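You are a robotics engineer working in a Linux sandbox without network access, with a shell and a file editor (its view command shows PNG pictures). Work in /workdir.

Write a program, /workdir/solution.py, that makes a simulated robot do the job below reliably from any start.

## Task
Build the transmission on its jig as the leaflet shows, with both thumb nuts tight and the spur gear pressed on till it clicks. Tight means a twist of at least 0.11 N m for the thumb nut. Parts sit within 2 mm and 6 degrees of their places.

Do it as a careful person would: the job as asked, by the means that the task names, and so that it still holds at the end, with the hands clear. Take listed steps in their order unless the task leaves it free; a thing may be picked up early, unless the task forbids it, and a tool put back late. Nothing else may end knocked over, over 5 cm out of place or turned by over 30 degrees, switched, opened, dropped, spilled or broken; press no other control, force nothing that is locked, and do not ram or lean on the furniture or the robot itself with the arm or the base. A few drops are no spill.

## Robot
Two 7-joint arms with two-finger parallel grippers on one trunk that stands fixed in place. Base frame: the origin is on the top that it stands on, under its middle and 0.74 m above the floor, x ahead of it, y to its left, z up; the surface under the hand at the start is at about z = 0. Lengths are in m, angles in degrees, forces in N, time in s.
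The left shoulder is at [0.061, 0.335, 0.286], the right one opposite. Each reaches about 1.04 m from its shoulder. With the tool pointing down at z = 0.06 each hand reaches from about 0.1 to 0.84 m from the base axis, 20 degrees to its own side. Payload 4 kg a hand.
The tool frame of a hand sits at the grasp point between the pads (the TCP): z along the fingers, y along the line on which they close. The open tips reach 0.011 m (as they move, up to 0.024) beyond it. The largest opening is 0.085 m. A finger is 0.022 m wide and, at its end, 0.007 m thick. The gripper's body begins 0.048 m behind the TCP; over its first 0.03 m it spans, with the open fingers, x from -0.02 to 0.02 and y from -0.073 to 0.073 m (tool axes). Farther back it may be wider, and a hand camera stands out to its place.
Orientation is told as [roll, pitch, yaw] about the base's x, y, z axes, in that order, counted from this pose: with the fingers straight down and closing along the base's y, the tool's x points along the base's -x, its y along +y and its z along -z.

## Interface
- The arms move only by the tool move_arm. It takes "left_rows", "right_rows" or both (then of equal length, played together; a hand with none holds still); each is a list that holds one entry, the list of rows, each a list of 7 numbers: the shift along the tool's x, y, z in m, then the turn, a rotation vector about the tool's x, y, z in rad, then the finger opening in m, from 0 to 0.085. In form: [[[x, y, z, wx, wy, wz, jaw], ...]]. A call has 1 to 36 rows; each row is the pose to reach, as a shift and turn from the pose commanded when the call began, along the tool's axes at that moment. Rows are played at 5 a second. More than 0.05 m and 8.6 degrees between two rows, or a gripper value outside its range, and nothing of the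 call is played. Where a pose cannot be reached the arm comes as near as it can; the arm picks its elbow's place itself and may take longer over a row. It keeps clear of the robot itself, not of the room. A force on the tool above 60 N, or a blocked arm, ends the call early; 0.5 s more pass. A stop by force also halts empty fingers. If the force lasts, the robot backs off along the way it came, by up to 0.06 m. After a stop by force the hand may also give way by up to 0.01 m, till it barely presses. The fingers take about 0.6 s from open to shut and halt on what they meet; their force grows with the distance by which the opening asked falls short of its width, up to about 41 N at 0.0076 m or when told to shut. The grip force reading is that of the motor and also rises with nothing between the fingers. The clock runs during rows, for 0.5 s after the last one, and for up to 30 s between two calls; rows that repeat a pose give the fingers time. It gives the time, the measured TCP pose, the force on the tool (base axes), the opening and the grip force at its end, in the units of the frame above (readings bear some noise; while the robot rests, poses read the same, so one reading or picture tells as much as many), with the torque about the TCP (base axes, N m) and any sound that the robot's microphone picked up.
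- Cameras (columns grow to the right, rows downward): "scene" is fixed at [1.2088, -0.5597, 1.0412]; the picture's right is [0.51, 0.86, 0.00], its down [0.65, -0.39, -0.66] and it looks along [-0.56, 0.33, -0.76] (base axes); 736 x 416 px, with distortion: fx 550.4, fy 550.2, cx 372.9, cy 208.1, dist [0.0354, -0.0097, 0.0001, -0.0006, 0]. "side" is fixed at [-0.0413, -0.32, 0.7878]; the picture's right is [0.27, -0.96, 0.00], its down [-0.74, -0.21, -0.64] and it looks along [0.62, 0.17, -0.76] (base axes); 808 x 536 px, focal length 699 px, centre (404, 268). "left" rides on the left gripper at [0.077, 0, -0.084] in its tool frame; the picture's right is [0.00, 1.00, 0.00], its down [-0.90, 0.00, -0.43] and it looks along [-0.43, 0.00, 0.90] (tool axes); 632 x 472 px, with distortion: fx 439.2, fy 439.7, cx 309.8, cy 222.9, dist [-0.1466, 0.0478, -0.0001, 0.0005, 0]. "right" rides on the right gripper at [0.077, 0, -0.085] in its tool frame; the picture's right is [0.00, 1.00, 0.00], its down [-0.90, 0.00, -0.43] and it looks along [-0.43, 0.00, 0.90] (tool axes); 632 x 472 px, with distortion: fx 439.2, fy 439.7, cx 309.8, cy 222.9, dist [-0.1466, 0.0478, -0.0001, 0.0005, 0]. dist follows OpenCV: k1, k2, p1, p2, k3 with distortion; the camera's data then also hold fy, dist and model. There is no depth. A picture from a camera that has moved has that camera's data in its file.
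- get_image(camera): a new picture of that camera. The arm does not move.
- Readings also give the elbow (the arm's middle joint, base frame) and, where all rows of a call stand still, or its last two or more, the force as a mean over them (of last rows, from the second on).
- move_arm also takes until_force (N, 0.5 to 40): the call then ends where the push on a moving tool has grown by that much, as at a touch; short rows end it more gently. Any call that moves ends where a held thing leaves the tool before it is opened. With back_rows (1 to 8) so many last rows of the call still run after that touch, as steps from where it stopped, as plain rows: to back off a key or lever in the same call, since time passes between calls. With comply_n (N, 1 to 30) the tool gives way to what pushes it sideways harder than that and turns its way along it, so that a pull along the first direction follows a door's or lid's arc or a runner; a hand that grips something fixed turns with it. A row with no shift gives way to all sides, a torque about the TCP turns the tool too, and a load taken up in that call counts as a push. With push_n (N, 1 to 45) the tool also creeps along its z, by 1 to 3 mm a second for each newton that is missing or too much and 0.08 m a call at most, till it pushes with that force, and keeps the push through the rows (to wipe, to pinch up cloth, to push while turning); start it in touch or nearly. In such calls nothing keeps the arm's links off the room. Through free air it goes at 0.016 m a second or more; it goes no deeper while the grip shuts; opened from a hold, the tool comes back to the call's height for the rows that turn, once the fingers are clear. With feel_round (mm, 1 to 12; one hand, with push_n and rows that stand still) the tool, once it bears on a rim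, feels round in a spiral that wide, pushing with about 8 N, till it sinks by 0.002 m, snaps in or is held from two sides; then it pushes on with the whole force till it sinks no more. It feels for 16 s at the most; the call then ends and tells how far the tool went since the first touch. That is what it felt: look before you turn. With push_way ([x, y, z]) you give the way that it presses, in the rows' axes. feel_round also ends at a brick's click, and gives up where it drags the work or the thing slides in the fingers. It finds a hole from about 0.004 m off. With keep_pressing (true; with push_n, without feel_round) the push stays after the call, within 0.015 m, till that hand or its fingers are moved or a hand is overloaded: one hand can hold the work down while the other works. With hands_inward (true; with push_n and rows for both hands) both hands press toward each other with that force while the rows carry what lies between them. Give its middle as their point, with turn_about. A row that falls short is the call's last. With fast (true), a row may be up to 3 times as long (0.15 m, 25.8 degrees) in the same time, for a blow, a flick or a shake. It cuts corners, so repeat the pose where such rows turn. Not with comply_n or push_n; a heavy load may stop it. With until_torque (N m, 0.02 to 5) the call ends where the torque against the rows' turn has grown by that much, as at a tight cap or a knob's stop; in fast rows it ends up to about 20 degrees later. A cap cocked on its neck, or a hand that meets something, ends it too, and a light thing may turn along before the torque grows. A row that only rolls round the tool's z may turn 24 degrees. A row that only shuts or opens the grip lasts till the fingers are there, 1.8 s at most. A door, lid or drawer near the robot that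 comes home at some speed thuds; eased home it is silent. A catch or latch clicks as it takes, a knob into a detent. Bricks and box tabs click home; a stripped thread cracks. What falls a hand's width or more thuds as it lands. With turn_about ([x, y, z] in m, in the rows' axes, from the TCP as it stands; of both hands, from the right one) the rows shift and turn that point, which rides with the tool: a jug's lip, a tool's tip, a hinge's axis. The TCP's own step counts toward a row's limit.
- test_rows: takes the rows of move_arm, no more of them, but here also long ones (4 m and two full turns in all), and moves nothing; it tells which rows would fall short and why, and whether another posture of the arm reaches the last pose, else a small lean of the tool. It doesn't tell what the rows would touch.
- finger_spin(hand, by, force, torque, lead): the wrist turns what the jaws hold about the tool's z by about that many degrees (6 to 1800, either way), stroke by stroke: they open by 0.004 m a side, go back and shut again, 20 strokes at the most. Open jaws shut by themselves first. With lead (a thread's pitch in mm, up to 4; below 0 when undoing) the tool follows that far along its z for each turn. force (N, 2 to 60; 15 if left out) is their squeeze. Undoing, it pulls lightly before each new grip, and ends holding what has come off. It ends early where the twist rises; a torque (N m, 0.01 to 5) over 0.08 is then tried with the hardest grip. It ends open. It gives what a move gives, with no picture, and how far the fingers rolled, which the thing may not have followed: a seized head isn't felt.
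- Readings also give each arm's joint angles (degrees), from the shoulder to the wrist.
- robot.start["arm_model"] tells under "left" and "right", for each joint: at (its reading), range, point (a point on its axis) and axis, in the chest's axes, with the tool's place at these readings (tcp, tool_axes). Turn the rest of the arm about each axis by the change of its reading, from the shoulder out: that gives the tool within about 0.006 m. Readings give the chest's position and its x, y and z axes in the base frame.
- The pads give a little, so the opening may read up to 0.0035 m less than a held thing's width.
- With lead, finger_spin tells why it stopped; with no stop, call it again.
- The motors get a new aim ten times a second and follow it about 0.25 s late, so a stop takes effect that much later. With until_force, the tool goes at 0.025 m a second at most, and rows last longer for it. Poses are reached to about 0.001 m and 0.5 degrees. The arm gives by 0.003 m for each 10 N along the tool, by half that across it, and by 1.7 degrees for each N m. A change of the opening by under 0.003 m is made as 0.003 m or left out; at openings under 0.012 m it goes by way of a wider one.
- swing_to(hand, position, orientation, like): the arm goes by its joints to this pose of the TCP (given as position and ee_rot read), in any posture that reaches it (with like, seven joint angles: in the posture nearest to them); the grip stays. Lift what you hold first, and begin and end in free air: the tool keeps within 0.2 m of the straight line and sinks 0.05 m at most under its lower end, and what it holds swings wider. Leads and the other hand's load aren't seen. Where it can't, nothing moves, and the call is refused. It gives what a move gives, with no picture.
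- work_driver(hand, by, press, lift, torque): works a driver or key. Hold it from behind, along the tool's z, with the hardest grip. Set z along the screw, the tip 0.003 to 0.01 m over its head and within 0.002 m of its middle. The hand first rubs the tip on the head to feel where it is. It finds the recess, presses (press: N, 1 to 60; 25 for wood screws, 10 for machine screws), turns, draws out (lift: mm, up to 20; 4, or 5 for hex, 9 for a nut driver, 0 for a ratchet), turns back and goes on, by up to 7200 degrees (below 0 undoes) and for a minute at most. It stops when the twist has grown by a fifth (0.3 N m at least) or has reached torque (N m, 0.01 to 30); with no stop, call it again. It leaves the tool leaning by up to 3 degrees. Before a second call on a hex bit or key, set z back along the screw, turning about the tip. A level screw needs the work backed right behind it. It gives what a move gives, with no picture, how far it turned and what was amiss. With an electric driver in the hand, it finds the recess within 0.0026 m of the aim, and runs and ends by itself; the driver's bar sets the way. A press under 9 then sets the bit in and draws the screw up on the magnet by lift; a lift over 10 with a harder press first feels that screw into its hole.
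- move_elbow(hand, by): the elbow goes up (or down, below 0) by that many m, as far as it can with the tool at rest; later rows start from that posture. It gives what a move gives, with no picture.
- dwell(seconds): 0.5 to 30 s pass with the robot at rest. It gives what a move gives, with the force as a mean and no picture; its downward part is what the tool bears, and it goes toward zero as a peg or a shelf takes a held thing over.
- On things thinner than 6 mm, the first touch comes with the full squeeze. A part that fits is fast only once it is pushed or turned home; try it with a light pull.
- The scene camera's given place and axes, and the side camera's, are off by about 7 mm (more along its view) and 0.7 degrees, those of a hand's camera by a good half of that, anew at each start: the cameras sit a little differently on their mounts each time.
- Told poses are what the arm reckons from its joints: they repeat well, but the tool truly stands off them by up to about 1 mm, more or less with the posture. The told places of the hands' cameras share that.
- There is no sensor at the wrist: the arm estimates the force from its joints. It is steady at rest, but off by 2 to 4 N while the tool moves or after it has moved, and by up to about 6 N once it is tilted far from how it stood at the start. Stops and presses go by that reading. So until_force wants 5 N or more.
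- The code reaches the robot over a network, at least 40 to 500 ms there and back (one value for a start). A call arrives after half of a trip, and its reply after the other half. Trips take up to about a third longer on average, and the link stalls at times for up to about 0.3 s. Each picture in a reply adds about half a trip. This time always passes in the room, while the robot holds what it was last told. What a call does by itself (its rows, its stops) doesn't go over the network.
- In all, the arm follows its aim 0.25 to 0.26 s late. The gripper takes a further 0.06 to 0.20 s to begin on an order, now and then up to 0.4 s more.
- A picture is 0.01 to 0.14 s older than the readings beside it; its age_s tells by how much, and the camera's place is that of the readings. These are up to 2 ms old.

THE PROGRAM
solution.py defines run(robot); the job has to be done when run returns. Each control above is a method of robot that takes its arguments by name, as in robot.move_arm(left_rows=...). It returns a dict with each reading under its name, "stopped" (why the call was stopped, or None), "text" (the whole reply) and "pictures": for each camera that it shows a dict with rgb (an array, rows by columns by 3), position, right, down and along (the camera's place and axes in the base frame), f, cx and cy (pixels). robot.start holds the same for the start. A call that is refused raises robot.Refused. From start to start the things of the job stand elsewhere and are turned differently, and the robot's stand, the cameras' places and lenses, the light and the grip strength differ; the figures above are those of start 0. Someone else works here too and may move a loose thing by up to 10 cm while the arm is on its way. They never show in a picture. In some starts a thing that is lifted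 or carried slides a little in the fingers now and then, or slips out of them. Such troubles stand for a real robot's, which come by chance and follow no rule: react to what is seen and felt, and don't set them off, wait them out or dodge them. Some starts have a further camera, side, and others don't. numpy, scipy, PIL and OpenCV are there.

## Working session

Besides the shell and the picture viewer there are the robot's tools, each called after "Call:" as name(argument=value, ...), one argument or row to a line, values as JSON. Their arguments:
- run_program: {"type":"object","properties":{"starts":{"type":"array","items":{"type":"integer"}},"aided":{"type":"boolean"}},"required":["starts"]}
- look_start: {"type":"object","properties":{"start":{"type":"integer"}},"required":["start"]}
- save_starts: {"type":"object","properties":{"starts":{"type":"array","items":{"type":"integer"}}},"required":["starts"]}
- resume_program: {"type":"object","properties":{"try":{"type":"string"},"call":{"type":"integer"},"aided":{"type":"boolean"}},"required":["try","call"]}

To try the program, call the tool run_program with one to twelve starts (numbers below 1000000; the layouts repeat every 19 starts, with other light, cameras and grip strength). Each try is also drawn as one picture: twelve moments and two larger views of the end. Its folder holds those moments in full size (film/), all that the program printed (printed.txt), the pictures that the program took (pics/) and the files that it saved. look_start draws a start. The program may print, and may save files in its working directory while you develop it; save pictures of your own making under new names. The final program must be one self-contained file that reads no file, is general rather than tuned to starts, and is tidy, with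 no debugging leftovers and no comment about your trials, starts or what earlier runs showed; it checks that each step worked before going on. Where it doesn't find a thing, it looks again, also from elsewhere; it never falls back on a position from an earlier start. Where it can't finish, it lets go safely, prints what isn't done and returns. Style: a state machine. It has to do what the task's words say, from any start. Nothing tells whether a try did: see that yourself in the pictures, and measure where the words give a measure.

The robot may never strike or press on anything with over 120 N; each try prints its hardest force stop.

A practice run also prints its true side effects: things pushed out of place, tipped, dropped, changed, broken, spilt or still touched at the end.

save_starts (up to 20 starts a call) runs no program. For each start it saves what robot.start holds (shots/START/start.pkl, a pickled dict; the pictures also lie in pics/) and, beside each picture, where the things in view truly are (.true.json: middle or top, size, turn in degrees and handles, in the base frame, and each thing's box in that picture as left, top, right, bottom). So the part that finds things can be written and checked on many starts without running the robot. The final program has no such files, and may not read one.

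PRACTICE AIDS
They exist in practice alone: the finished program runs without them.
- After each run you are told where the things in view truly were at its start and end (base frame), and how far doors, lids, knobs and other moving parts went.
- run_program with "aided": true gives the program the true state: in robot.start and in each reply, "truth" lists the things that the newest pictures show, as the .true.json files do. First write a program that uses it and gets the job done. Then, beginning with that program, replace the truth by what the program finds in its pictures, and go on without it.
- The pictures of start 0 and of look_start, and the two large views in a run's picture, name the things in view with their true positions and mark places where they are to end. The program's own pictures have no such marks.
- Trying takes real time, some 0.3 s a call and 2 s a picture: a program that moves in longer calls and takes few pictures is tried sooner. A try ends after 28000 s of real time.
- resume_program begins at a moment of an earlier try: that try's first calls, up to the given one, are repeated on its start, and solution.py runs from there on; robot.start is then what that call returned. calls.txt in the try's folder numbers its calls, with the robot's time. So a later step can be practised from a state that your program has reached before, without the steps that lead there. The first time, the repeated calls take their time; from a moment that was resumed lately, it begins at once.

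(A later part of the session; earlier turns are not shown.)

```bash
cd /workdir; tail -n +151 starts.txt | cut -c1-200
```

```text
    gear cover [0.705, -0.162, 0.01] [0.116, 0.093, 0.019] -89.0 0 [0.0, 0.019] True
    thumb nut [0.409, 0.075, 0.007] [0.019, 0.019, 0.013] 92.0 0 [0.0, 0.013] True
    thumb nut [0.782, 0.041, 0.007] [0.019, 0.019, 0.013] -102.0 0 [0.0, 0.013] True
    spur gear [0.705, 0.02, 0.008] [0.054, 0.054, 0.015] -151.0 0 [0.0, 0.015] True
    leaflet [0.471, 0.217, 0.133] [0.42, 0.193, 0.265] 6.0 0 [0.0, 0.265] True
    gear block [0.365, -0.003, 0.011] [0.17, 0.064, 0.022] -7.0 0 [0.0, 0.022] True
== 13 [0.4456, 0.1138, 0.2781] [0.4905, -0.2339, 0.2687] [0.0, 0.0, 0.0] [0.0, -0.1, -0.1] [('scene', (416, 736), 512), ('right', (472, 632), 439), ('left', (472, 632), 439), ('side', (536, 808), 736)
    differential gear [0.38, -0.116, 0.029] [0.051, 0.051, 0.058] 85.0 0 [0.0, 0.058] True
    idler gear [0.481, -0.193, 0.02] [0.029, 0.029, 0.04] -40.0 0 [0.0, 0.04] True
    top shaft [0.623, 0.017, 0.03] [0.019, 0.019, 0.059] -154.0 0 [0.0, 0.059] True
    large ball bearing [0.487, 0.003, 0.004] [0.028, 0.028, 0.008] 137.0 0 [0.0, 0.008] True
    large ball bearing [0.453, -0.115, 0.004] [0.028, 0.028, 0.008] 33.0 0 [0.0, 0.008] True
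    gear cover [0.779, -0.12, 0.01] [0.116, 0.093, 0.019] -116.0 0 [0.0, 0.019] True
    thumb nut [0.657, -0.185, 0.007] [0.019, 0.019, 0.013] -1.0 0 [0.0, 0.013] True
    thumb nut [0.394, 0.087, 0.007] [0.019, 0.019, 0.013] 18.0 0 [0.0, 0.013] True
    spur gear [0.706, 0.01, 0.008] [0.054, 0.054, 0.015] 85.0 0 [0.0, 0.015] True
    leaflet [0.673, 0.203, 0.133] [0.42, 0.193, 0.265] 9.0 0 [0.0, 0.265] True
    gear block [0.35, -0.025, 0.011] [0.17, 0.064, 0.022] 0.0 0 [0.0, 0.022] True
== 14 [0.4336, 0.1517, 0.3402] [0.4572, -0.2945, 0.3416] [-0.2, 0.0, 0.0] [0.0, -0.1, -0.1] [('scene', (416, 736), 547), ('right', (472, 632), 439), ('left', (472, 632), 439), ('side', (536, 808), 587
    differential gear [0.188, 0.001, 0.029] [0.051, 0.051, 0.058] -9.0 0 [0.0, 0.058] True
    idler gear [0.293, -0.164, 0.02] [0.029, 0.029, 0.04] 27.0 0 [0.0, 0.04] True
    top shaft [0.528, -0.021, 0.038] [0.019, 0.019, 0.059] -41.0 0 [0.008, 0.067] True
    large ball bearing [0.397, 0.048, 0.004] [0.028, 0.028, 0.008] 16.0 0 [0.0, 0.008] True
    large ball bearing [0.456, -0.149, 0.004] [0.028, 0.028, 0.008] -132.0 0 [0.0, 0.008] True
    gear cover [0.663, -0.234, 0.01] [0.116, 0.093, 0.019] -50.0 0 [0.0, 0.019] True
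    thumb nut [0.556, 0.043, 0.007] [0.019, 0.019, 0.013] -165.0 0 [0.0, 0.013] True
    thumb nut [0.81, -0.02, 0.007] [0.019, 0.019, 0.013] 138.0 0 [0.0, 0.013] True
    spur gear [0.798, -0.207, 0.008] [0.054, 0.054, 0.015] -80.0 0 [0.0, 0.015] True
    leaflet [0.61, 0.221, 0.133] [0.42, 0.193, 0.265] 6.0 0 [0.0, 0.265] True
    gear block [0.35, -0.025, 0.011] [0.17, 0.064, 0.022] 0.0 0 [0.0, 0.022] True
== 15 [0.4305, 0.1632, 0.3419] [0.4717, -0.2701, 0.2713] [-0.1, 0.0, 0.2] [0.0, -0.1, 0.0] [('scene', (416, 736), 550), ('right', (472, 632), 439), ('left', (472, 632), 439), ('side', (536, 808), 665)
    differential gear [0.494, -0.241, 0.029] [0.051, 0.051, 0.058] 61.0 0 [0.0, 0.058] True
    idler gear [0.54, 0.05, 0.02] [0.029, 0.029, 0.04] -71.0 0 [0.0, 0.04] True
    top shaft [0.45, 0.025, 0.03] [0.019, 0.019, 0.059] -5.0 0 [0.0, 0.059] True
    large ball bearing [0.593, 0.019, 0.004] [0.028, 0.028, 0.008] 153.0 0 [0.0, 0.008] True
    large ball bearing [0.522, 0.044, 0.004] [0.028, 0.028, 0.008] 11.0 0 [0.0, 0.008] True
    gear cover [0.68, -0.205, 0.01] [0.116, 0.093, 0.019] 121.0 0 [0.0, 0.019] True
    thumb nut [0.408, 0.053, 0.007] [0.019, 0.019, 0.013] 54.0 0 [0.0, 0.013] True
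    thumb nut [0.755, -0.015, 0.007] [0.019, 0.019, 0.013] 15.0 0 [0.0, 0.013] True
    spur gear [0.766, 0.062, 0.008] [0.054, 0.054, 0.015] 71.0 0 [0.0, 0.015] True
    leaflet [0.497, 0.195, 0.133] [0.42, 0.193, 0.265] 4.0 0 [0.0, 0.265] True
    gear block [0.3, -0.025, 0.011] [0.17, 0.064, 0.022] 0.0 0 [0.0, 0.022] True
== 16 [0.4449, 0.1143, 0.3046] [0.4556, -0.2961, 0.2658] [-0.3, 0.2, 0.1] [0.0, 0.0, 0.0] [('scene', (416, 736), 463), ('right', (472, 632), 439), ('left', (472, 632), 439), ('side', (536, 808), 736)]
    differential gear [0.409, -0.2, 0.029] [0.051, 0.051, 0.058] 177.0 0 [0.0, 0.058] True
    idler gear [0.281, -0.089, 0.02] [0.029, 0.029, 0.04] 154.0 0 [0.0, 0.04] True
    top shaft [0.545, -0.186, 0.03] [0.019, 0.019, 0.059] 126.0 0 [0.0, 0.059] True
    large ball bearing [0.508, 0.047, 0.004] [0.028, 0.028, 0.008] 44.0 0 [0.0, 0.008] True
    large ball bearing [0.412, -0.099, 0.004] [0.028, 0.028, 0.008] -154.0 0 [0.0, 0.008] True
    gear cover [0.719, -0.094, 0.01] [0.116, 0.093, 0.019] -15.0 0 [0.0, 0.019] True
    thumb nut [0.433, 0.052, 0.007] [0.019, 0.019, 0.013] 2.0 0 [0.0, 0.013] True
    thumb nut [0.56, 0.049, 0.007] [0.019, 0.019, 0.013] -20.0 0 [0.0, 0.013] True
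    spur gear [0.906, -0.03, 0.008] [0.054, 0.054, 0.015] -155.0 0 [0.0, 0.015] True
    leaflet [0.565, 0.203, 0.133] [0.42, 0.193, 0.265] 4.0 0 [0.0, 0.265] True
    gear block [0.35, -0.025, 0.011] [0.17, 0.064, 0.022] 0.0 0 [0.0, 0.022] True
== 17 [0.445, 0.1155, 0.2818] [0.3763, -0.2651, 0.35] [0.0, 0.0, 0.0] [0.2, 0.0, 0.0] [('scene', (416, 736), 544), ('right', (472, 632), 439), ('left', (472, 632), 439), ('side', (536, 808), 736)] [-0
    differential gear [0.213, 0.018, 0.029] [0.051, 0.051, 0.058] -25.0 0 [0.0, 0.058] True
    idler gear [0.519, -0.15, 0.015] [0.029, 0.029, 0.04] 163.0 49 [-0.013, 0.043] True
    top shaft [0.432, -0.167, 0.03] [0.019, 0.019, 0.059] 153.0 0 [0.0, 0.059] True
    large ball bearing [0.408, -0.107, 0.004] [0.028, 0.028, 0.008] -42.0 0 [0.0, 0.008] True
    large ball bearing [0.403, -0.216, 0.004] [0.028, 0.028, 0.008] -101.0 0 [0.0, 0.008] True
    gear cover [0.75, -0.096, 0.01] [0.116, 0.093, 0.019] -130.0 0 [0.0, 0.019] True
    thumb nut [0.523, -0.181, 0.007] [0.019, 0.019, 0.013] -2.0 0 [0.0, 0.013] True
    thumb nut [0.758, 0.046, 0.007] [0.019, 0.019, 0.013] -70.0 0 [0.0, 0.013] True
    spur gear [0.664, 0.061, 0.008] [0.054, 0.054, 0.015] -22.0 0 [0.0, 0.015] True
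    leaflet [0.463, 0.227, 0.133] [0.42, 0.193, 0.265] -4.0 0 [0.0, 0.265] True
    gear block [0.35, -0.025, 0.011] [0.17, 0.064, 0.022] 0.0 0 [0.0, 0.022] True
== 18 [0.5381, 0.075, 0.3045] [0.4723, -0.2689, 0.2767] [0.0, 0.0, 0.0] [0.0, 0.0, -0.1] [('scene', (416, 736), 505), ('right', (472, 632), 439), ('left', (472, 632), 439), ('side', (536, 808), 726)] 
    differential gear [0.396, -0.2, 0.029] [0.051, 0.051, 0.058] -115.0 0 [0.0, 0.058] True
    idler gear [0.509, 0.019, 0.02] [0.029, 0.029, 0.04] 3.0 0 [0.0, 0.04] True
    top shaft [0.574, 0.033, 0.03] [0.019, 0.019, 0.059] -30.0 0 [0.0, 0.059] True
    large ball bearing [0.223, 0.024, 0.004] [0.028, 0.028, 0.008] -62.0 0 [0.0, 0.008] True
    large ball bearing [0.324, -0.123, 0.004] [0.028, 0.028, 0.008] -132.0 0 [0.0, 0.008] True
    gear cover [0.713, -0.037, 0.01] [0.116, 0.093, 0.019] 14.0 0 [0.0, 0.019] True
    thumb nut [0.883, -0.056, 0.007] [0.019, 0.019, 0.013] 111.0 0 [0.0, 0.013] True
    thumb nut [0.609, -0.261, 0.007] [0.019, 0.019, 0.013] 81.0 0 [0.0, 0.013] True
    spur gear [0.754, -0.174, 0.008] [0.054, 0.054, 0.015] 154.0 0 [0.0, 0.015] True
    leaflet [0.57, 0.202, 0.133] [0.42, 0.193, 0.265] -12.0 0 [0.0, 0.265] True
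    gear block [0.35, -0.025, 0.011] [0.17, 0.064, 0.022] 0.0 0 [0.0, 0.022] True
```

View /workdir/v/scenes0.png

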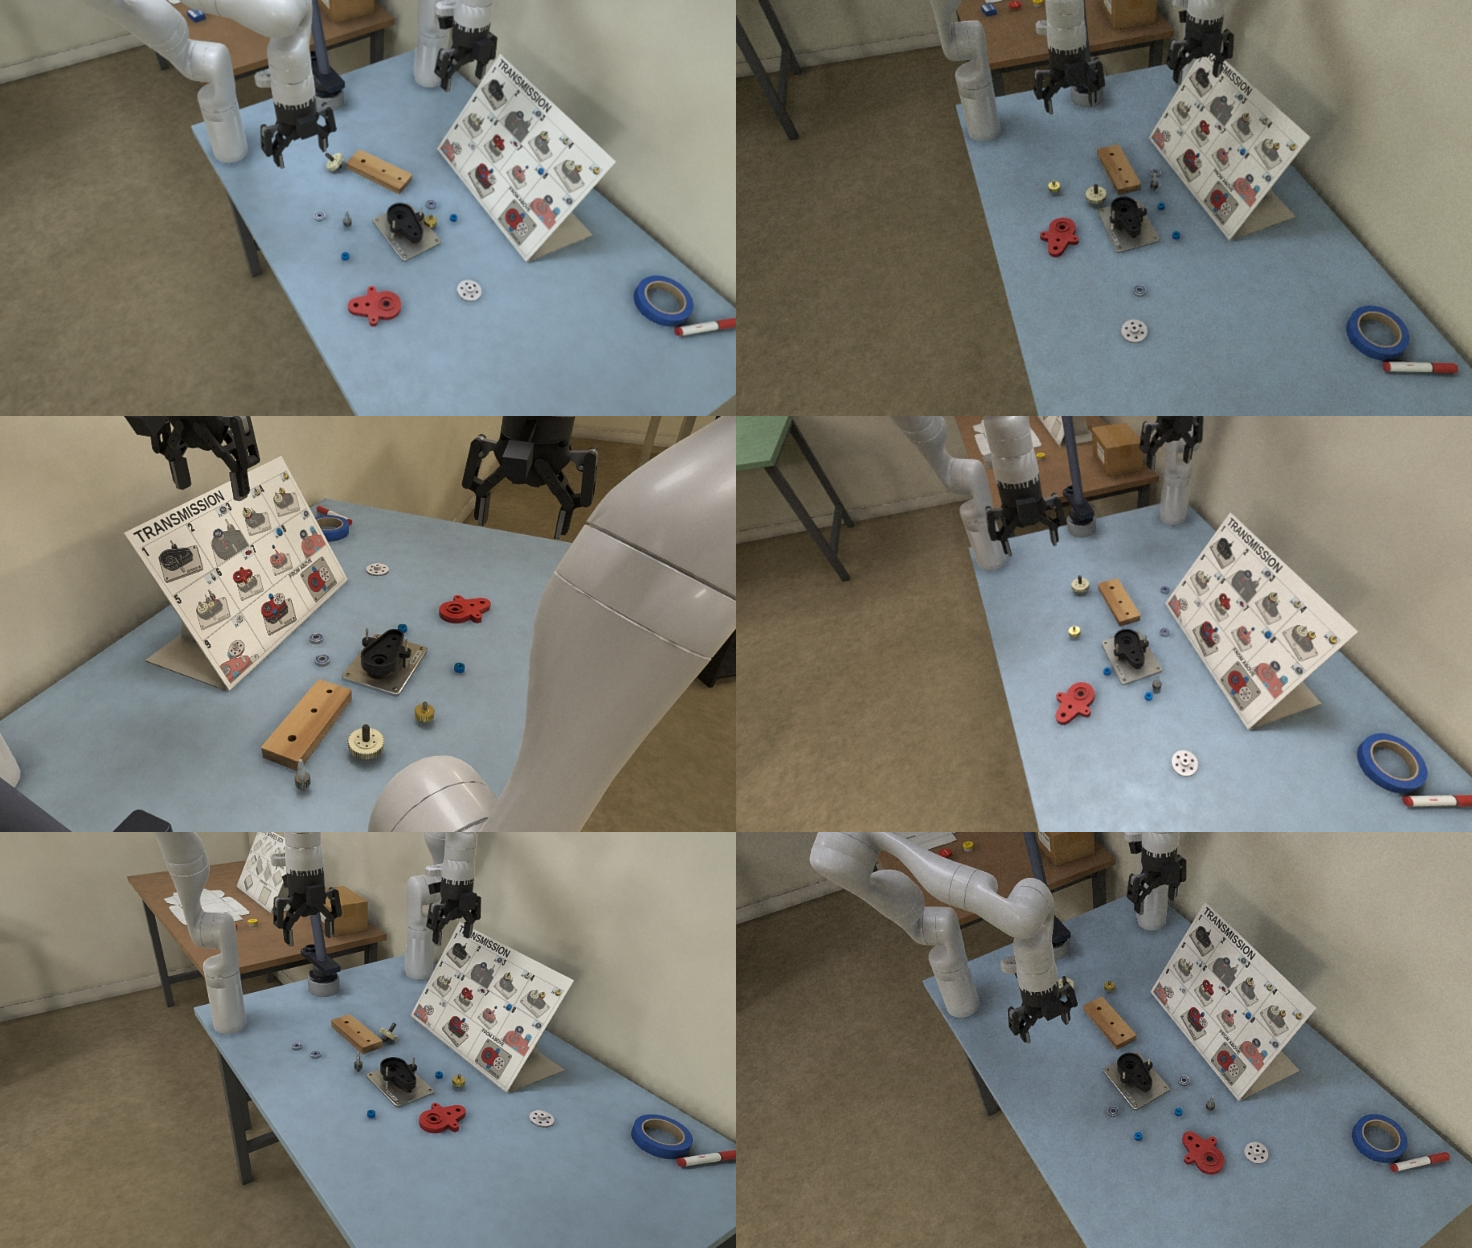

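View /workdir/v/scenes6.png

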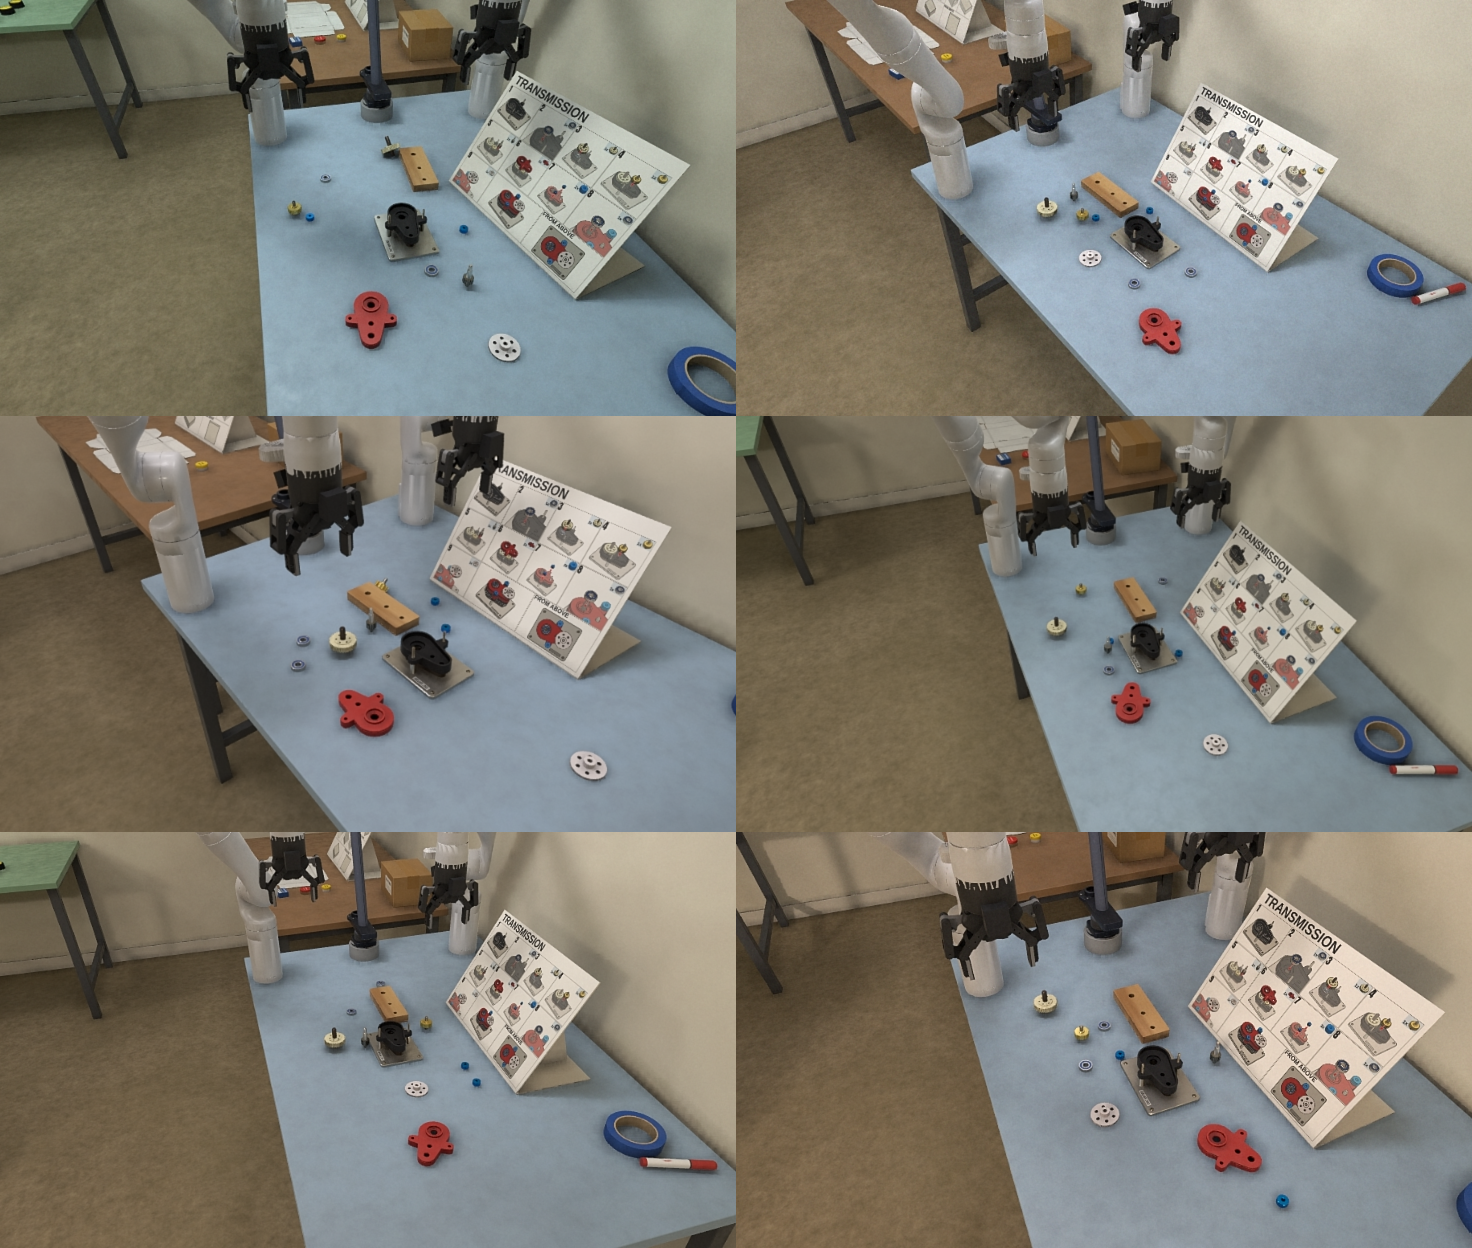

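View /workdir/v/scenes12.png

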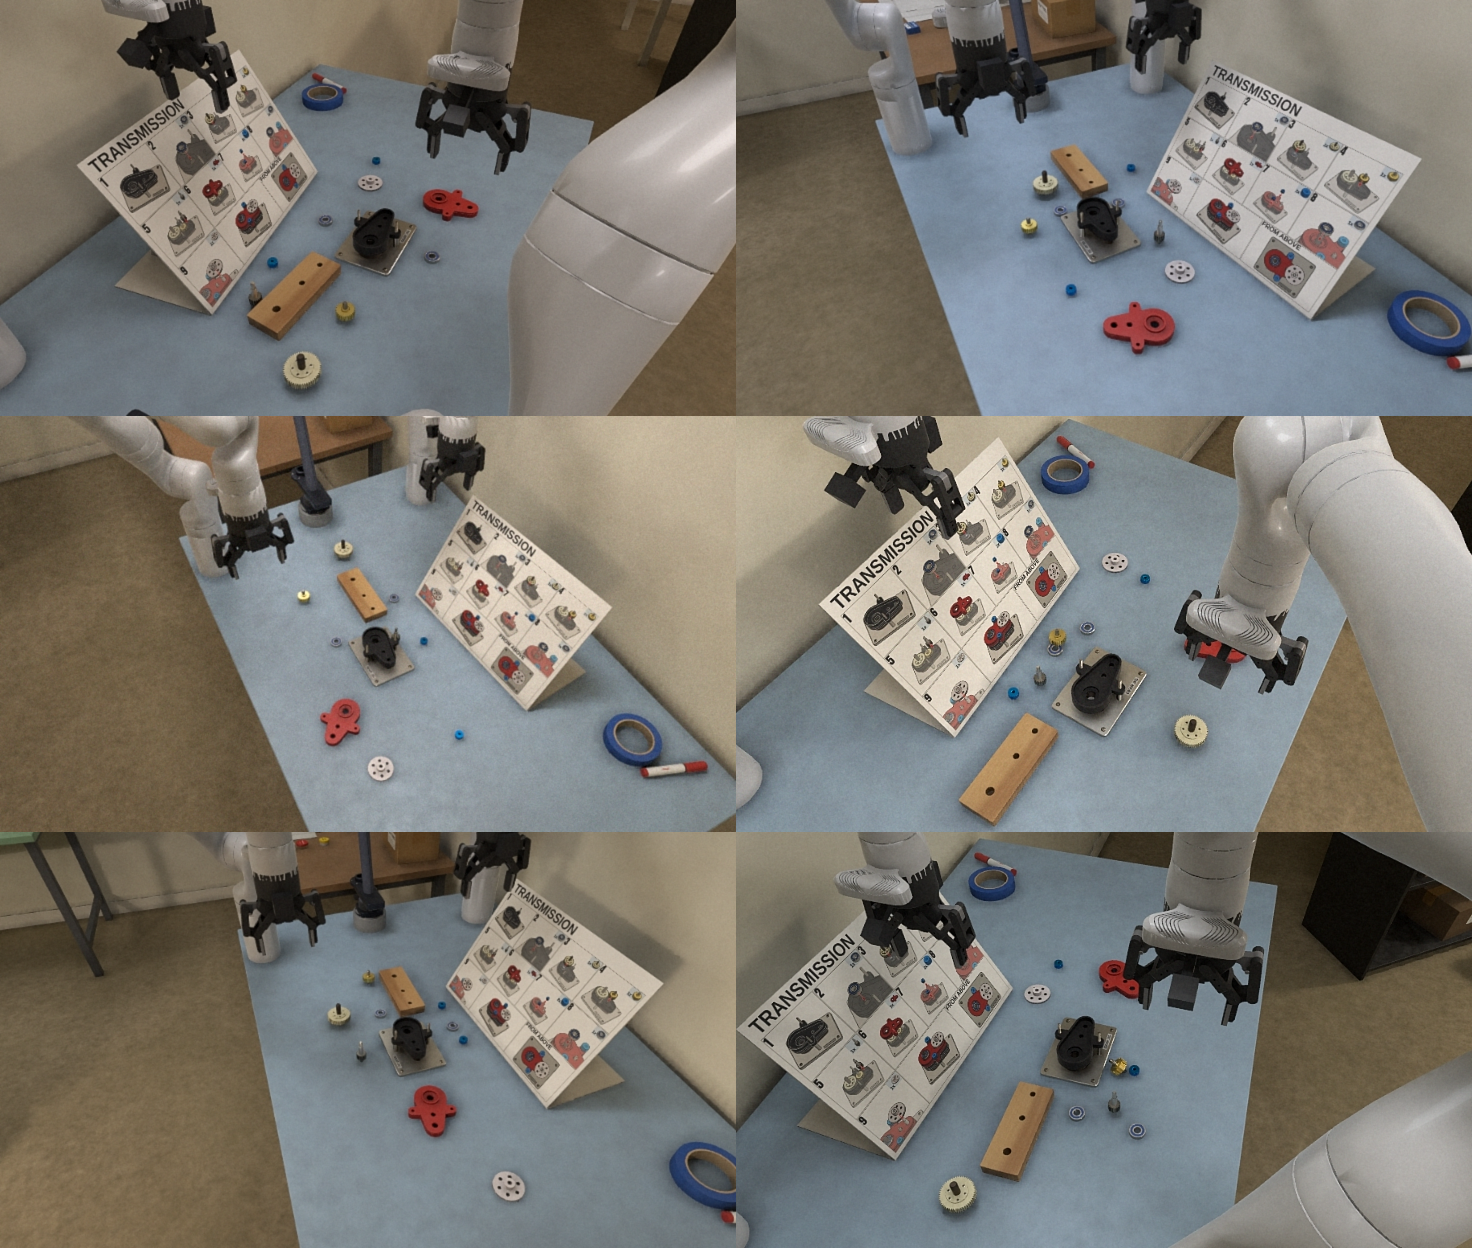

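```bash
cd /workdir; cat > lib0.py <<'EOF'
import numpy as np, pickle, time
from scipy.spatial.transform import Rotation as Rot
R0=np.diag([-1.,1,-1])
def ori(roll=0,pitch=0,yaw=0): return Rot.from_euler('xyz',[roll,pitch,yaw],degrees=True).as_matrix()@R0
def rpy(R): return Rot.from_matrix(R@R0).as_euler('xyz',degrees=True)
class Arm:
    def __init__(s,robot,hand):
        s.r=robot;s.h=hand;s.last=robot.start
        s.p=np.array(s.last[hand+'_position']);s.R=ori(*s.last[hand+'_ee_rot']);s.jaw=min(0.085,s.last[hand+'_finger_gap'])
    def meas(s): return np.array(s.last[s.h+'_position']),ori(*s.last[s.h+'_ee_rot'])
    def rows(s,p,R,jaw,step=0.04,ang=8.):
        dp=s.R.T@(np.array(p)-s.p);w=Rot.from_matrix(s.R.T@R).as_rotvec()
        n=int(max(1,np.ceil(np.linalg.norm(dp)/step),np.ceil(np.degrees(np.linalg.norm(w))/ang)))
        return [[*map(float,dp*k/n),*map(float,w*k/n),float(jaw)] for k in range(1,n+1)]
    def go(s,p,R=None,jaw=None,step=0.04,ang=8.,hold=0,verbose=True,**kw):
        R=s.R if R is None else R; jaw=s.jaw if jaw is None else jaw
        rows=s.rows(p,R,jaw,step,ang)
        rows+= [rows[-1]]*hold
        s.last=s.r.move_arm(**{s.h+'_rows':[rows]},**kw)
        s.p=np.array(p,float);s.R=R;s.jaw=jaw
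        if verbose: print('go',s.h,np.round(p,4),np.round(rpy(R),1),'->',s.brief(),list(s.last['pictures']))
        if s.last['stopped']: s.p,s.R=s.meas()
        return s.last
    def brief(s):
        l=s.last;h=s.h
        return f"t={l['time_s']} p={l[h+'_position']} r={l[h+'_ee_rot']} F={l[h+'_ft_force']} T={l[h+'_torque']} gap={l[h+'_finger_gap']} gf={l[h+'_gripper_force']} q={l[h+'_joint angles']} stop={l['stopped']}"
    def snap(s,name):
        r=s.r.get_image(camera=s.h)
        pickle.dump(r,open(name+'.pkl','wb'))
        return r
EOF
cat lib0.py > solution.py; cat >> solution.py <<'EOF'
def run(robot):
    print([m for m in dir(robot) if not m.startswith('_')])
    print(robot.start.get('truth'))
    L=Arm(robot,'left');A=Arm(robot,'right')
    L.go([0.35,0.3,0.45])
    print(L.last['text'])
    R=ori(0,-30,90)
    for i,(x,z) in enumerate([(0.45,0.17),(0.56,0.17),(0.67,0.17),(0.67,0.10),(0.56,0.10),(0.45,0.10)]):
        A.go([x,0.09-(0.17-z)*0.5,z+0.06],R)
        r=A.snap(f'leaf{i}')
    print(r['text'])
    A.go([0.53,-0.07,0.2],ori())
    A.go([0.53,-0.07,0.12],ori())
    A.snap('jig0')
    A.go([0.53,-0.07,0.12],ori(0,25,0))
    A.snap('jig1')
    A.go([0.53,-0.07,0.12],ori(0,0,90))
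    A.snap('jig2')
    A.go([0.53,-0.09,0.07],ori(0,-25,90))
    A.snap('jig3')
EOF
```

```text
(no output)
```

Call:
run_program(
  starts=[0],
  aided=true,
)

```text
start 0: the program ran to its end; ended at 30 s after 22 calls; force stops 0; side effects: none; picture: runs/002_start0/film.png
truly, at the start (base frame, m): differential gear middle [0.257, -0.115, 0.025], turned 147.0 degrees; idler gear middle [0.556, -0.009, 0.02], turned 81.0 degrees; top shaft middle [0.456, -0.184, 0.03], turned 122.0 degrees; large ball bearing middle [0.394, -0.229, 0.004], turned -127.0 degrees; large ball bearing middle [0.502, 0.031, 0.004], turned -173.0 degrees; gear cover middle [0.683, -0.243, 0.01], turned -118.0 degrees; thumb nut middle [0.536, -0.234, 0.007], turned -145.0 degrees; thumb nut middle [0.569, 0.051, 0.007], turned -69.0 degrees; spur gear middle [0.755, -0.041, 0.008], turned -138.0 degrees; leaflet middle [0.561, 0.236, 0.133], turned -6.0 degrees; gear block middle [0.341, -0.025, 0.011], turned 25.0 degrees
truly, at the end (base frame, m): differential gear middle [0.257, -0.115, 0.025], turned 147.0 degrees; idler gear middle [0.556, -0.009, 0.02], turned 81.0 degrees; top shaft middle [0.456, -0.184, 0.03], turned 122.0 degrees; large ball bearing middle [0.394, -0.229, 0.004], turned -127.0 degrees; large ball bearing middle [0.502, 0.031, 0.004], turned -173.0 degrees; gear cover middle [0.683, -0.243, 0.01], turned -118.0 degrees; thumb nut middle [0.536, -0.234, 0.007], turned -145.0 degrees; thumb nut middle [0.569, 0.051, 0.007], turned -69.0 degrees; spur gear middle [0.755, -0.041, 0.008], turned -138.0 degrees; gear block middle [0.341, -0.025, 0.011], turned 25.0 degrees; leaflet middle [0.561, 0.236, 0.133], turned -6.0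 degrees
axes: [[1.0, 0.0001, 0.0], [-0.0001, 1.0, 0.0], [0.0, 0.0, 1.0]]
go right [0.45 0.09 0.23] [ -0. -30.  90.] -> t=6.0 p=[0.4501, 0.09, 0.2298] r=[0.1, -29.8, 90.0] F=[2.7, -0.7, -3.6] T=[0.32, 0.12, 0.51] gap=0.0853 gf=0.0 q=[1.1, 82.7, -118.4, 90.2, 84.2, 88.4, 175.4] stop=None []
go right [0.56 0.09 0.23] [ -0. -30.  90.] -> t=8.2 p=[0.4559, 0.0898, 0.2289] r=[0.3, -30.0, 89.5] F=[1.8, -0.6, -3.3] T=[0.34, 0.17, 0.43] gap=0.0853 gf=0.0 q=[7.1, 91.1, -131.9, 89.8, 94.6, 101.9, 175.2] stop=None []
go right [0.67 0.09 0.23] [ -0. -30.  90.] -> t=9.7 p=[0.458, 0.0884, 0.2281] r=[0.3, -30.0, 89.5] F=[1.7, -0.7, -4.1] T=[0.22, 0.28, 0.47] gap=0.0853 gf=0.0 q=[6.8, 91.2, -131.8, 89.6, 94.6, 101.8, 175.5] stop=None []
go right [0.67  0.055 0.16 ] [ -0. -30.  90.] -> t=11.8 p=[0.4572, 0.0533, 0.1579] r=[0.5, -29.8, 89.3] F=[3.8, -1.4, -0.8] T=[0.23, 0.39, 0.35] gap=0.0853 gf=0.0 q=[-2.3, 95.1, -121.8, 98.5, 92.8, 92.5, 175.6] stop=None []
go right [0.56  0.055 0.16 ] [ -0. -30.  90.] -> t=13.7 p=[0.347, 0.0542, 0.1584] r=[0.2, -29.8, 89.3] F=[1.9, -0.3, -1.1] T=[0.21, 0.05, 0.29] gap=0.0853 gf=0.1 q=[1.3, 93.1, -121.0, 115.9, 92.6, 92.6, 154.0] stop=None []
go right [0.45  0.055 0.16 ] [ -0. -30.  90.] -> t=15.7 p=[0.2368, 0.0548, 0.1599] r=[0.2, -29.7, 89.4] F=[2.9, -0.9, -0.7] T=[0.41, 0.24, 0.45] gap=0.0853 gf=0.1 q=[10.9, 87.3, -119.8, 128.9, 92.1, 92.5, 129.8] stop=None []
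taken
go right [ 0.53 -0.07  0.2 ] [0. 0. 0.] -> t=19.6 p=[0.3165, -0.0706, 0.1997] r=[0.1, 0.3, -0.8] F=[1.3, -0.5, -2.8] T=[0.11, 0.38, 0.22] gap=0.0853 gf=0.1 q=[-2.1, 65.6, -107.3, 109.0, 60.9, 96.8, 66.7] stop=None []
go right [ 0.53 -0.07  0.12] [0. 0. 0.] -> t=21.0 p=[0.3158, -0.0707, 0.1186] r=[-0.2, 0.3, -0.7] F=[-0.2, -0.8, -0.5] T=[0.25, -0.02, 0.33] gap=0.0853 gf=0.0 q=[-1.1, 72.6, -99.7, 115.8, 69.8, 90.8, 63.0] stop=None []
go right [ 0.53 -0.07  0.12] [ 0. 25.  0.] -> t=23.2 p=[0.3161, -0.0708, 0.1192] r=[0.1, 25.4, -0.4] F=[0.5, -2.3, 0.3] T=[0.15, -0.03, 0.09] gap=0.0853 gf=0.0 q=[-5.0, 83.9, -101.4, 98.3, 56.8, 97.0, 81.0] stop=None []
go right [ 0.53 -0.07  0.12] [ 0.  0. 90.] -> t=26.9 p=[0.3158, -0.0703, 0.1193] r=[0.4, 0.2, 89.6] F=[1.1, -2.6, -1.6] T=[0.46, 0.25, 0.01] gap=0.0853 gf=0.0 q=[0.6, 78.3, -105.3, 115.7, 72.2, 98.3, 150.5] stop=None []
go right [ 0.53 -0.09  0.07] [ -0. -25.  90.] -> t=29.1 p=[0.3148, -0.0905, 0.0696] r=[0.4, -25.1, 89.1] F=[2.6, -0.5, -1.6] T=[0.2, 0.35, 0.6] gap=0.0853 gf=0.2 q=[-20.2, 96.1, -109.6, 136.1, 90.8, 85.2, 154.1] stop=None []
```

```bash
cd /workdir; ls runs/002_start0 runs/002_start0/pics; head -c 2500 runs/002_start0/printed.txt | cut -c1-700; cat runs/002_start0/calls.txt | cut -c1-150 | head -8; python3 -c "
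from PIL import Image
import pickle
M=Image.new('RGB',(632*2,472*2))
for j,i in enumerate([0,3,4,5]):
    r=pickle.load(open(f'runs/002_start0/leaf{i}.pkl','rb'))
    M.paste(Image.fromarray(r['pictures']['right']['rgb']).rotate(180),((j%2)*632,(j//2)*472))
M.save('v/a.png')
print(r.keys())
"
```

```text
runs/002_start0:
calls.txt
film
film.png
jig0.pkl
jig1.pkl
jig2.pkl
jig3.pkl
leaf0.pkl
leaf1.pkl
leaf2.pkl
leaf3.pkl
leaf4.pkl
leaf5.pkl
pics
printed.txt
solution.py

runs/002_start0/pics:
000_left.json
000_left.png
000_right.json
000_right.png
000_scene.json
000_scene.png
000_side.json
000_side.png
004_right.json
004_right.png
006_right.json
006_right.png
008_right.json
008_right.png
011_right.json
011_right.png
013_right.json
013_right.png
015_right.json
015_right.png
019_right.json
019_right.png
021_right.json
021_right.png
024_right.json
024_right.png
026_right.json
026_right.png
['Refused', 'start']
[{'name': 'differential gear', 'centre': [0.257, -0.115, 0.025], 'size': [0.051, 0.051, 0.058], 'yaw': 147.0, 'tilt': 41, 'foot_top_z': [-0.016, 0.066]}, {'name': 'idler gear', 'centre': [0.556, -0.009, 0.02], 'size': [0.029, 0.029, 0.04], 'yaw': 81.0, 'tilt': 0, 'foot_top_z': [0.0, 0.04]}, {'name': 'top shaft', 'centre': [0.456, -0.184, 0.03], 'size': [0.019, 0.019, 0.059], 'yaw': 122.0, 'tilt': 0, 'foot_top_z': [0.0, 0.059]}, {'name': 'large ball bearing', 'centre': [0.394, -0.229, 0.004], 'size': [0.028, 0.028, 0.008], 'yaw': -127.0, 'tilt': 0, 'foot_top_z': [0.0, 0.008]}, {'name': 'large ball bearing', 'centre': [0.502, 0.031, 0.004], 'size': [0.028, 0.028, 0.008], 'yaw': -173.0, 'tilt':
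go left [0.35 0.3  0.45] [0. 0. 0.] -> t=2.4 p=[0.349, 0.2998, 0.4502] r=[0.0, -0.1, 0.0] F=[1.5, -0.5, 0.8] T=[0.13, 0.21, -0.19] gap=0.0853 gf=0.1 q=[-16.2, -2.3, -20.4, 82.3, -0.8, 99.7, 175.6] stop=None []
time_s: 2.4
left_position: [0.349, 0.2998, 0.4502]
left_ee_rot: [0.0, -0.1, 0.0]
left_ft_force: [1.5, -0.5, 0.8]
left_torque: [0.13, 0.21, -0.19]
left_finger_gap: 0.0853
left_gripper_force: 0.1
left_joint angles: [-16.2, -2.3, -20.4, 82.3, -0.8, 99.7, 175.6]
left_elbow: [0.0399, 0.3299, 0.7059]
right_position: [0.4649, -0.2813, 0.2987]
right_ee_rot: [0.1, 0.0, -0.1]
right_ft_force: [0.0, 0.0, 0.2]
right_torque: [-0.06, -0.02, 0.1]
right_finger_gap: 0.0853
right_gripper_force: 0.1
right_joint angles: [-41.1, 37.2, -83.4, 89.7, 37.0, 86.2, 136.4]
right_elbow: [0.2409, -0.502, 0.625]
left joints allow a turn about the tool's z of: [0.0, -350.0]
chest position: [0.0001, -0.0002, 0.2859]
ch
1 2.4 s move_arm
2 6.0 s move_arm
3 6.4 s get_image
4 8.2 s move_arm
5 8.5 s get_image
6 9.7 s move_arm
7 10.1 s get_image
8 11.8 s move_arm
dict_keys(['stopped', 'text', 'taken', 'truth', 'pictures'])
```

View /workdir/v/a.png

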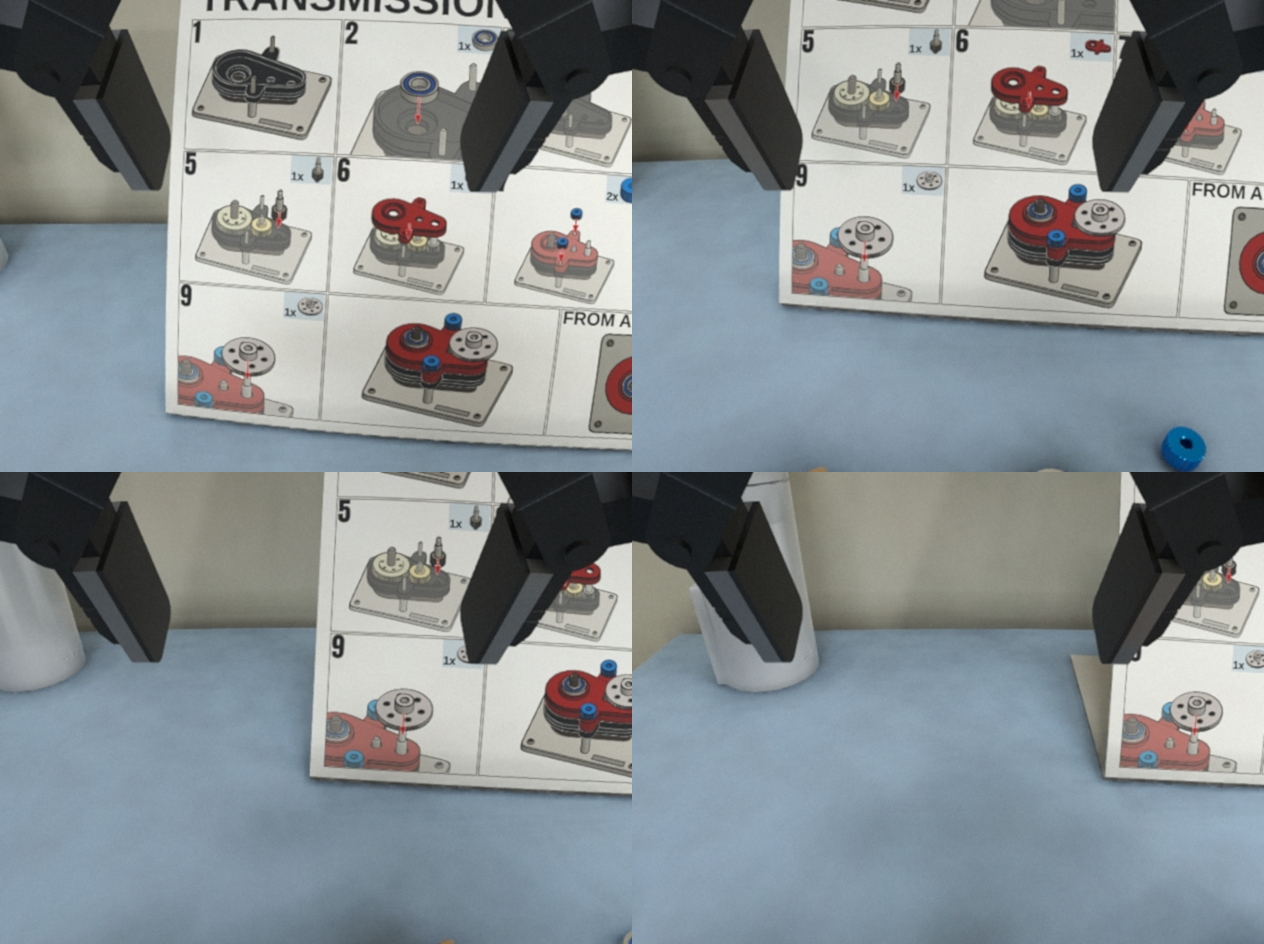

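```bash
cd /workdir; python3 - <<'EOF'
s=open('lib0.py').read()
s=s.replace("if s.last['stopped']: s.p,s.R=s.meas()","""mp,mR=s.meas()
        if s.last['stopped'] or np.linalg.norm(mp-s.p)>0.004:
            print('SHORT',[l for l in s.last['text'].split('\\n') if not l.startswith(('left_','right_','chest'))], list(s.last)); s.p,s.R=mp,mR""")
s=s.replace("pickle.dump(r,open(name+'.pkl','wb'))","pickle.dump({**r,'state':{k:v for k,v in s.last.items() if k!='pictures'}},open(name+'.pkl','wb'))")
open('lib0.py','w').write(s)
EOF
cat lib0.py > solution.py; cat >> solution.py <<'EOF'
def run(robot):
    L=Arm(robot,'left');A=Arm(robot,'right')
    L.go([0.25,0.3,0.45],ori(0,0,-30))
    R=ori(0,-30,55)
    for i,(x,z) in enumerate([(0.62,0.25),(0.72,0.25),(0.72,0.17)]):
        A.go([x,0.10-(0.25-z)*0.5,z],R)
        r=A.snap(f'leaf{i}')
    A.go([0.54,-0.07,0.2],ori())
    A.go([0.55,-0.07,0.11],ori())
    A.snap('jig0')
    A.go([0.59,-0.07,0.11],ori(0,25,0))
    A.snap('jig1')
    A.go([0.53,-0.06,0.11],ori(0,0,60))
    A.snap('jig2')
    A.go([0.53,-0.11,0.10],ori(0,-20,60))
    A.snap('jig3')
    A.go([0.53,-0.07,0.12],ori(0,0,-60))
    A.snap('jig4')
    A.go([0.53,-0.07,0.12],ori(0,0,-180))
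    A.snap('jig5')
    A.go([0.62,-0.07,0.10],ori(0,-20,-180))
    A.snap('jig6')
    A.go([0.53,-0.2,0.15],ori(0,0,-90))
    A.go([0.70,-0.243,0.07],ori(0,0,0))
    A.snap('cover0')
    A.go([0.62,-0.243,0.05],ori(0,-30,0))
    A.snap('cover1')
    A.go([0.755,-0.041,0.1],ori(0,0,0))
    A.go([0.755,-0.041,0.035],ori(0,0,0))
    A.snap('spur0')
    A.go([0.755,-0.041,0.15],ori(0,0,0))
    A.go([0.456,-0.184,0.15],ori(0,0,0))
    A.go([0.456,-0.184,0.04],ori(0,0,0))
    A.snap('shaft0')
    A.go([0.456,-0.184,0.12],ori(0,0,0))
    A.go([0.257,-0.115,0.12],ori(0,0,-57))
    A.go([0.257,-0.115,0.06],ori(0,0,-57))
    A.snap('diff0')
    A.go([0.257,-0.115,0.15],ori(0,0,-57))
    for rad in [0.8,0.85,0.9,0.93]:
      for y in [0.1,-0.1]:
        for pitch in [0,-15]:
          rows=A.rows([rad,y,0.01],ori(0,pitch,0),0.085)
          print(rad,y,pitch,robot.test_rows(right_rows=[rows])['text'][:400])
EOF
```

```text
(no output)
```

Call:
run_program(
  starts=[0],
)

```text
start 0: the program ran to its end; ended at 74 s after 55 calls; force stops 0; side effects: none; picture: runs/003_start0/film.png
truly, at the start (base frame, m): differential gear middle [0.257, -0.115, 0.025], turned 147.0 degrees; idler gear middle [0.556, -0.009, 0.02], turned 81.0 degrees; top shaft middle [0.456, -0.184, 0.03], turned 122.0 degrees; large ball bearing middle [0.394, -0.229, 0.004], turned -127.0 degrees; large ball bearing middle [0.502, 0.031, 0.004], turned -173.0 degrees; gear cover middle [0.683, -0.243, 0.01], turned -118.0 degrees; thumb nut middle [0.536, -0.234, 0.007], turned -145.0 degrees; thumb nut middle [0.569, 0.051, 0.007], turned -69.0 degrees; spur gear middle [0.755, -0.041, 0.008], turned -138.0 degrees; leaflet middle [0.561, 0.236, 0.133], turned -6.0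 degrees; gear block middle [0.341, -0.025, 0.011], turned 25.0 degrees
truly, at the end (base frame, m): differential gear middle [0.257, -0.115, 0.025], turned 147.0 degrees; idler gear middle [0.556, -0.009, 0.02], turned 81.0 degrees; top shaft middle [0.456, -0.184, 0.03], turned 122.0 degrees; large ball bearing middle [0.394, -0.229, 0.004], turned -127.0 degrees; large ball bearing middle [0.502, 0.031, 0.004], turned -173.0 degrees; gear cover middle [0.683, -0.243, 0.01], turned -118.0 degrees; thumb nut middle [0.536, -0.234, 0.007], turned -145.0 degrees; thumb nut middle [0.569, 0.051, 0.007], turned -69.0 degrees; spur gear middle [0.755, -0.041, 0.008], turned -138.0 degrees; gear block middle [0.341, -0.025, 0.011], turned 25.0 degrees; leaflet middle [0.561, 0.236, 0.133], turned -6.0 degrees
t the shoulder); short by 0.021 m and 2.0 degrees; no clear posture reaches the last pose from here)
0.85 0.1 -15 right hand would fall short: row 15, 16, 17 (row 15: joint 4 at its end (1 is at the shoulder); short by 0.039 m and 3.0 degrees; no clear posture reaches the last pose from here)
0.85 -0.1 0 right hand would fall short: row 14, 15, 16 (row 14: joint 4 at its end (1 is at the shoulder); short by 0.019 m and 2.0 degrees; no clear posture reaches the last pose from here; it does with the tool turned by [0.0, -30.0, 0.0] degrees about the base axes)
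0.85 -0.1 -15 right hand would fall short: row 16 (row 16: joint 4 at its end (1 is at the shoulder); short by 0.012 m and 1.0 degrees; no clear posture reaches the last pose from here; it does with the tool turned by [10.0, -11.0, 3.0] degrees about the base axes)
0.9 0.1 0 right hand would fall short: row 13, 14, 15, 16, 17, 18 (row 13: joint 4 at its end (1 is at the shoulder); short by 0.027 m and 2.0 degrees; no clear posture reaches the last pose from here)
0.9 0.1 -15 right hand would fall short: row 14, 15, 16, 17, 18 (row 14: joint 4 at its end (1 is at the shoulder); short by 0.011 m and 1.0 degrees; no clear posture reaches the last pose from here)
0.9 -0.1 0 right hand would fall short: row 14, 15, 16, 17 (row 14: joint 4 at its end (1 is at the shoulder); short by 0.03 m and 3.0 degrees; no clear posture reaches the last pose from here)
0.9 -0.1 -15 right hand would fall short: row 16, 17 (row 16: joint 4 at its end (1 is at the shoulder); short by 0.034 m and 3.0 degrees; no clear posture reaches the last pose from here; it does with the tool turned by [20.0, -21.0, 6.0] degrees about the base axes)
0.93 0.1 0 right hand would fall short: row 13, 14, 15, 16, 17, 18, 19 (row 13: joint 4 at its end (1 is at the shoulder); short by 0.02 m and 2.0 degrees; no clear posture reaches the last pose from here)
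0.93 0.1 -15 right hand would fall short: row 14, 15, 16, 17, 18, 19 (row 14: joint 4 at its end (1 is at the shoulder); short by 0.007 m and 0.0 degrees; no clear posture reaches the last pose from here)
0.93 -0.1 0 right hand would fall short: row 14, 15, 16, 17, 18 (row 14: joint 4 at its end (1 is at the shoulder); short by 0.024 m and 2.0 degrees; no clear posture reaches the last pose from here)
0.93 -0.1 -15 right hand would fall short: row 16, 17, 18 (row 16: joint 4 at its end (1 is at the shoulder); short by 0.03 m and 2.0 degrees; no clear posture reaches the last pose from here)
```

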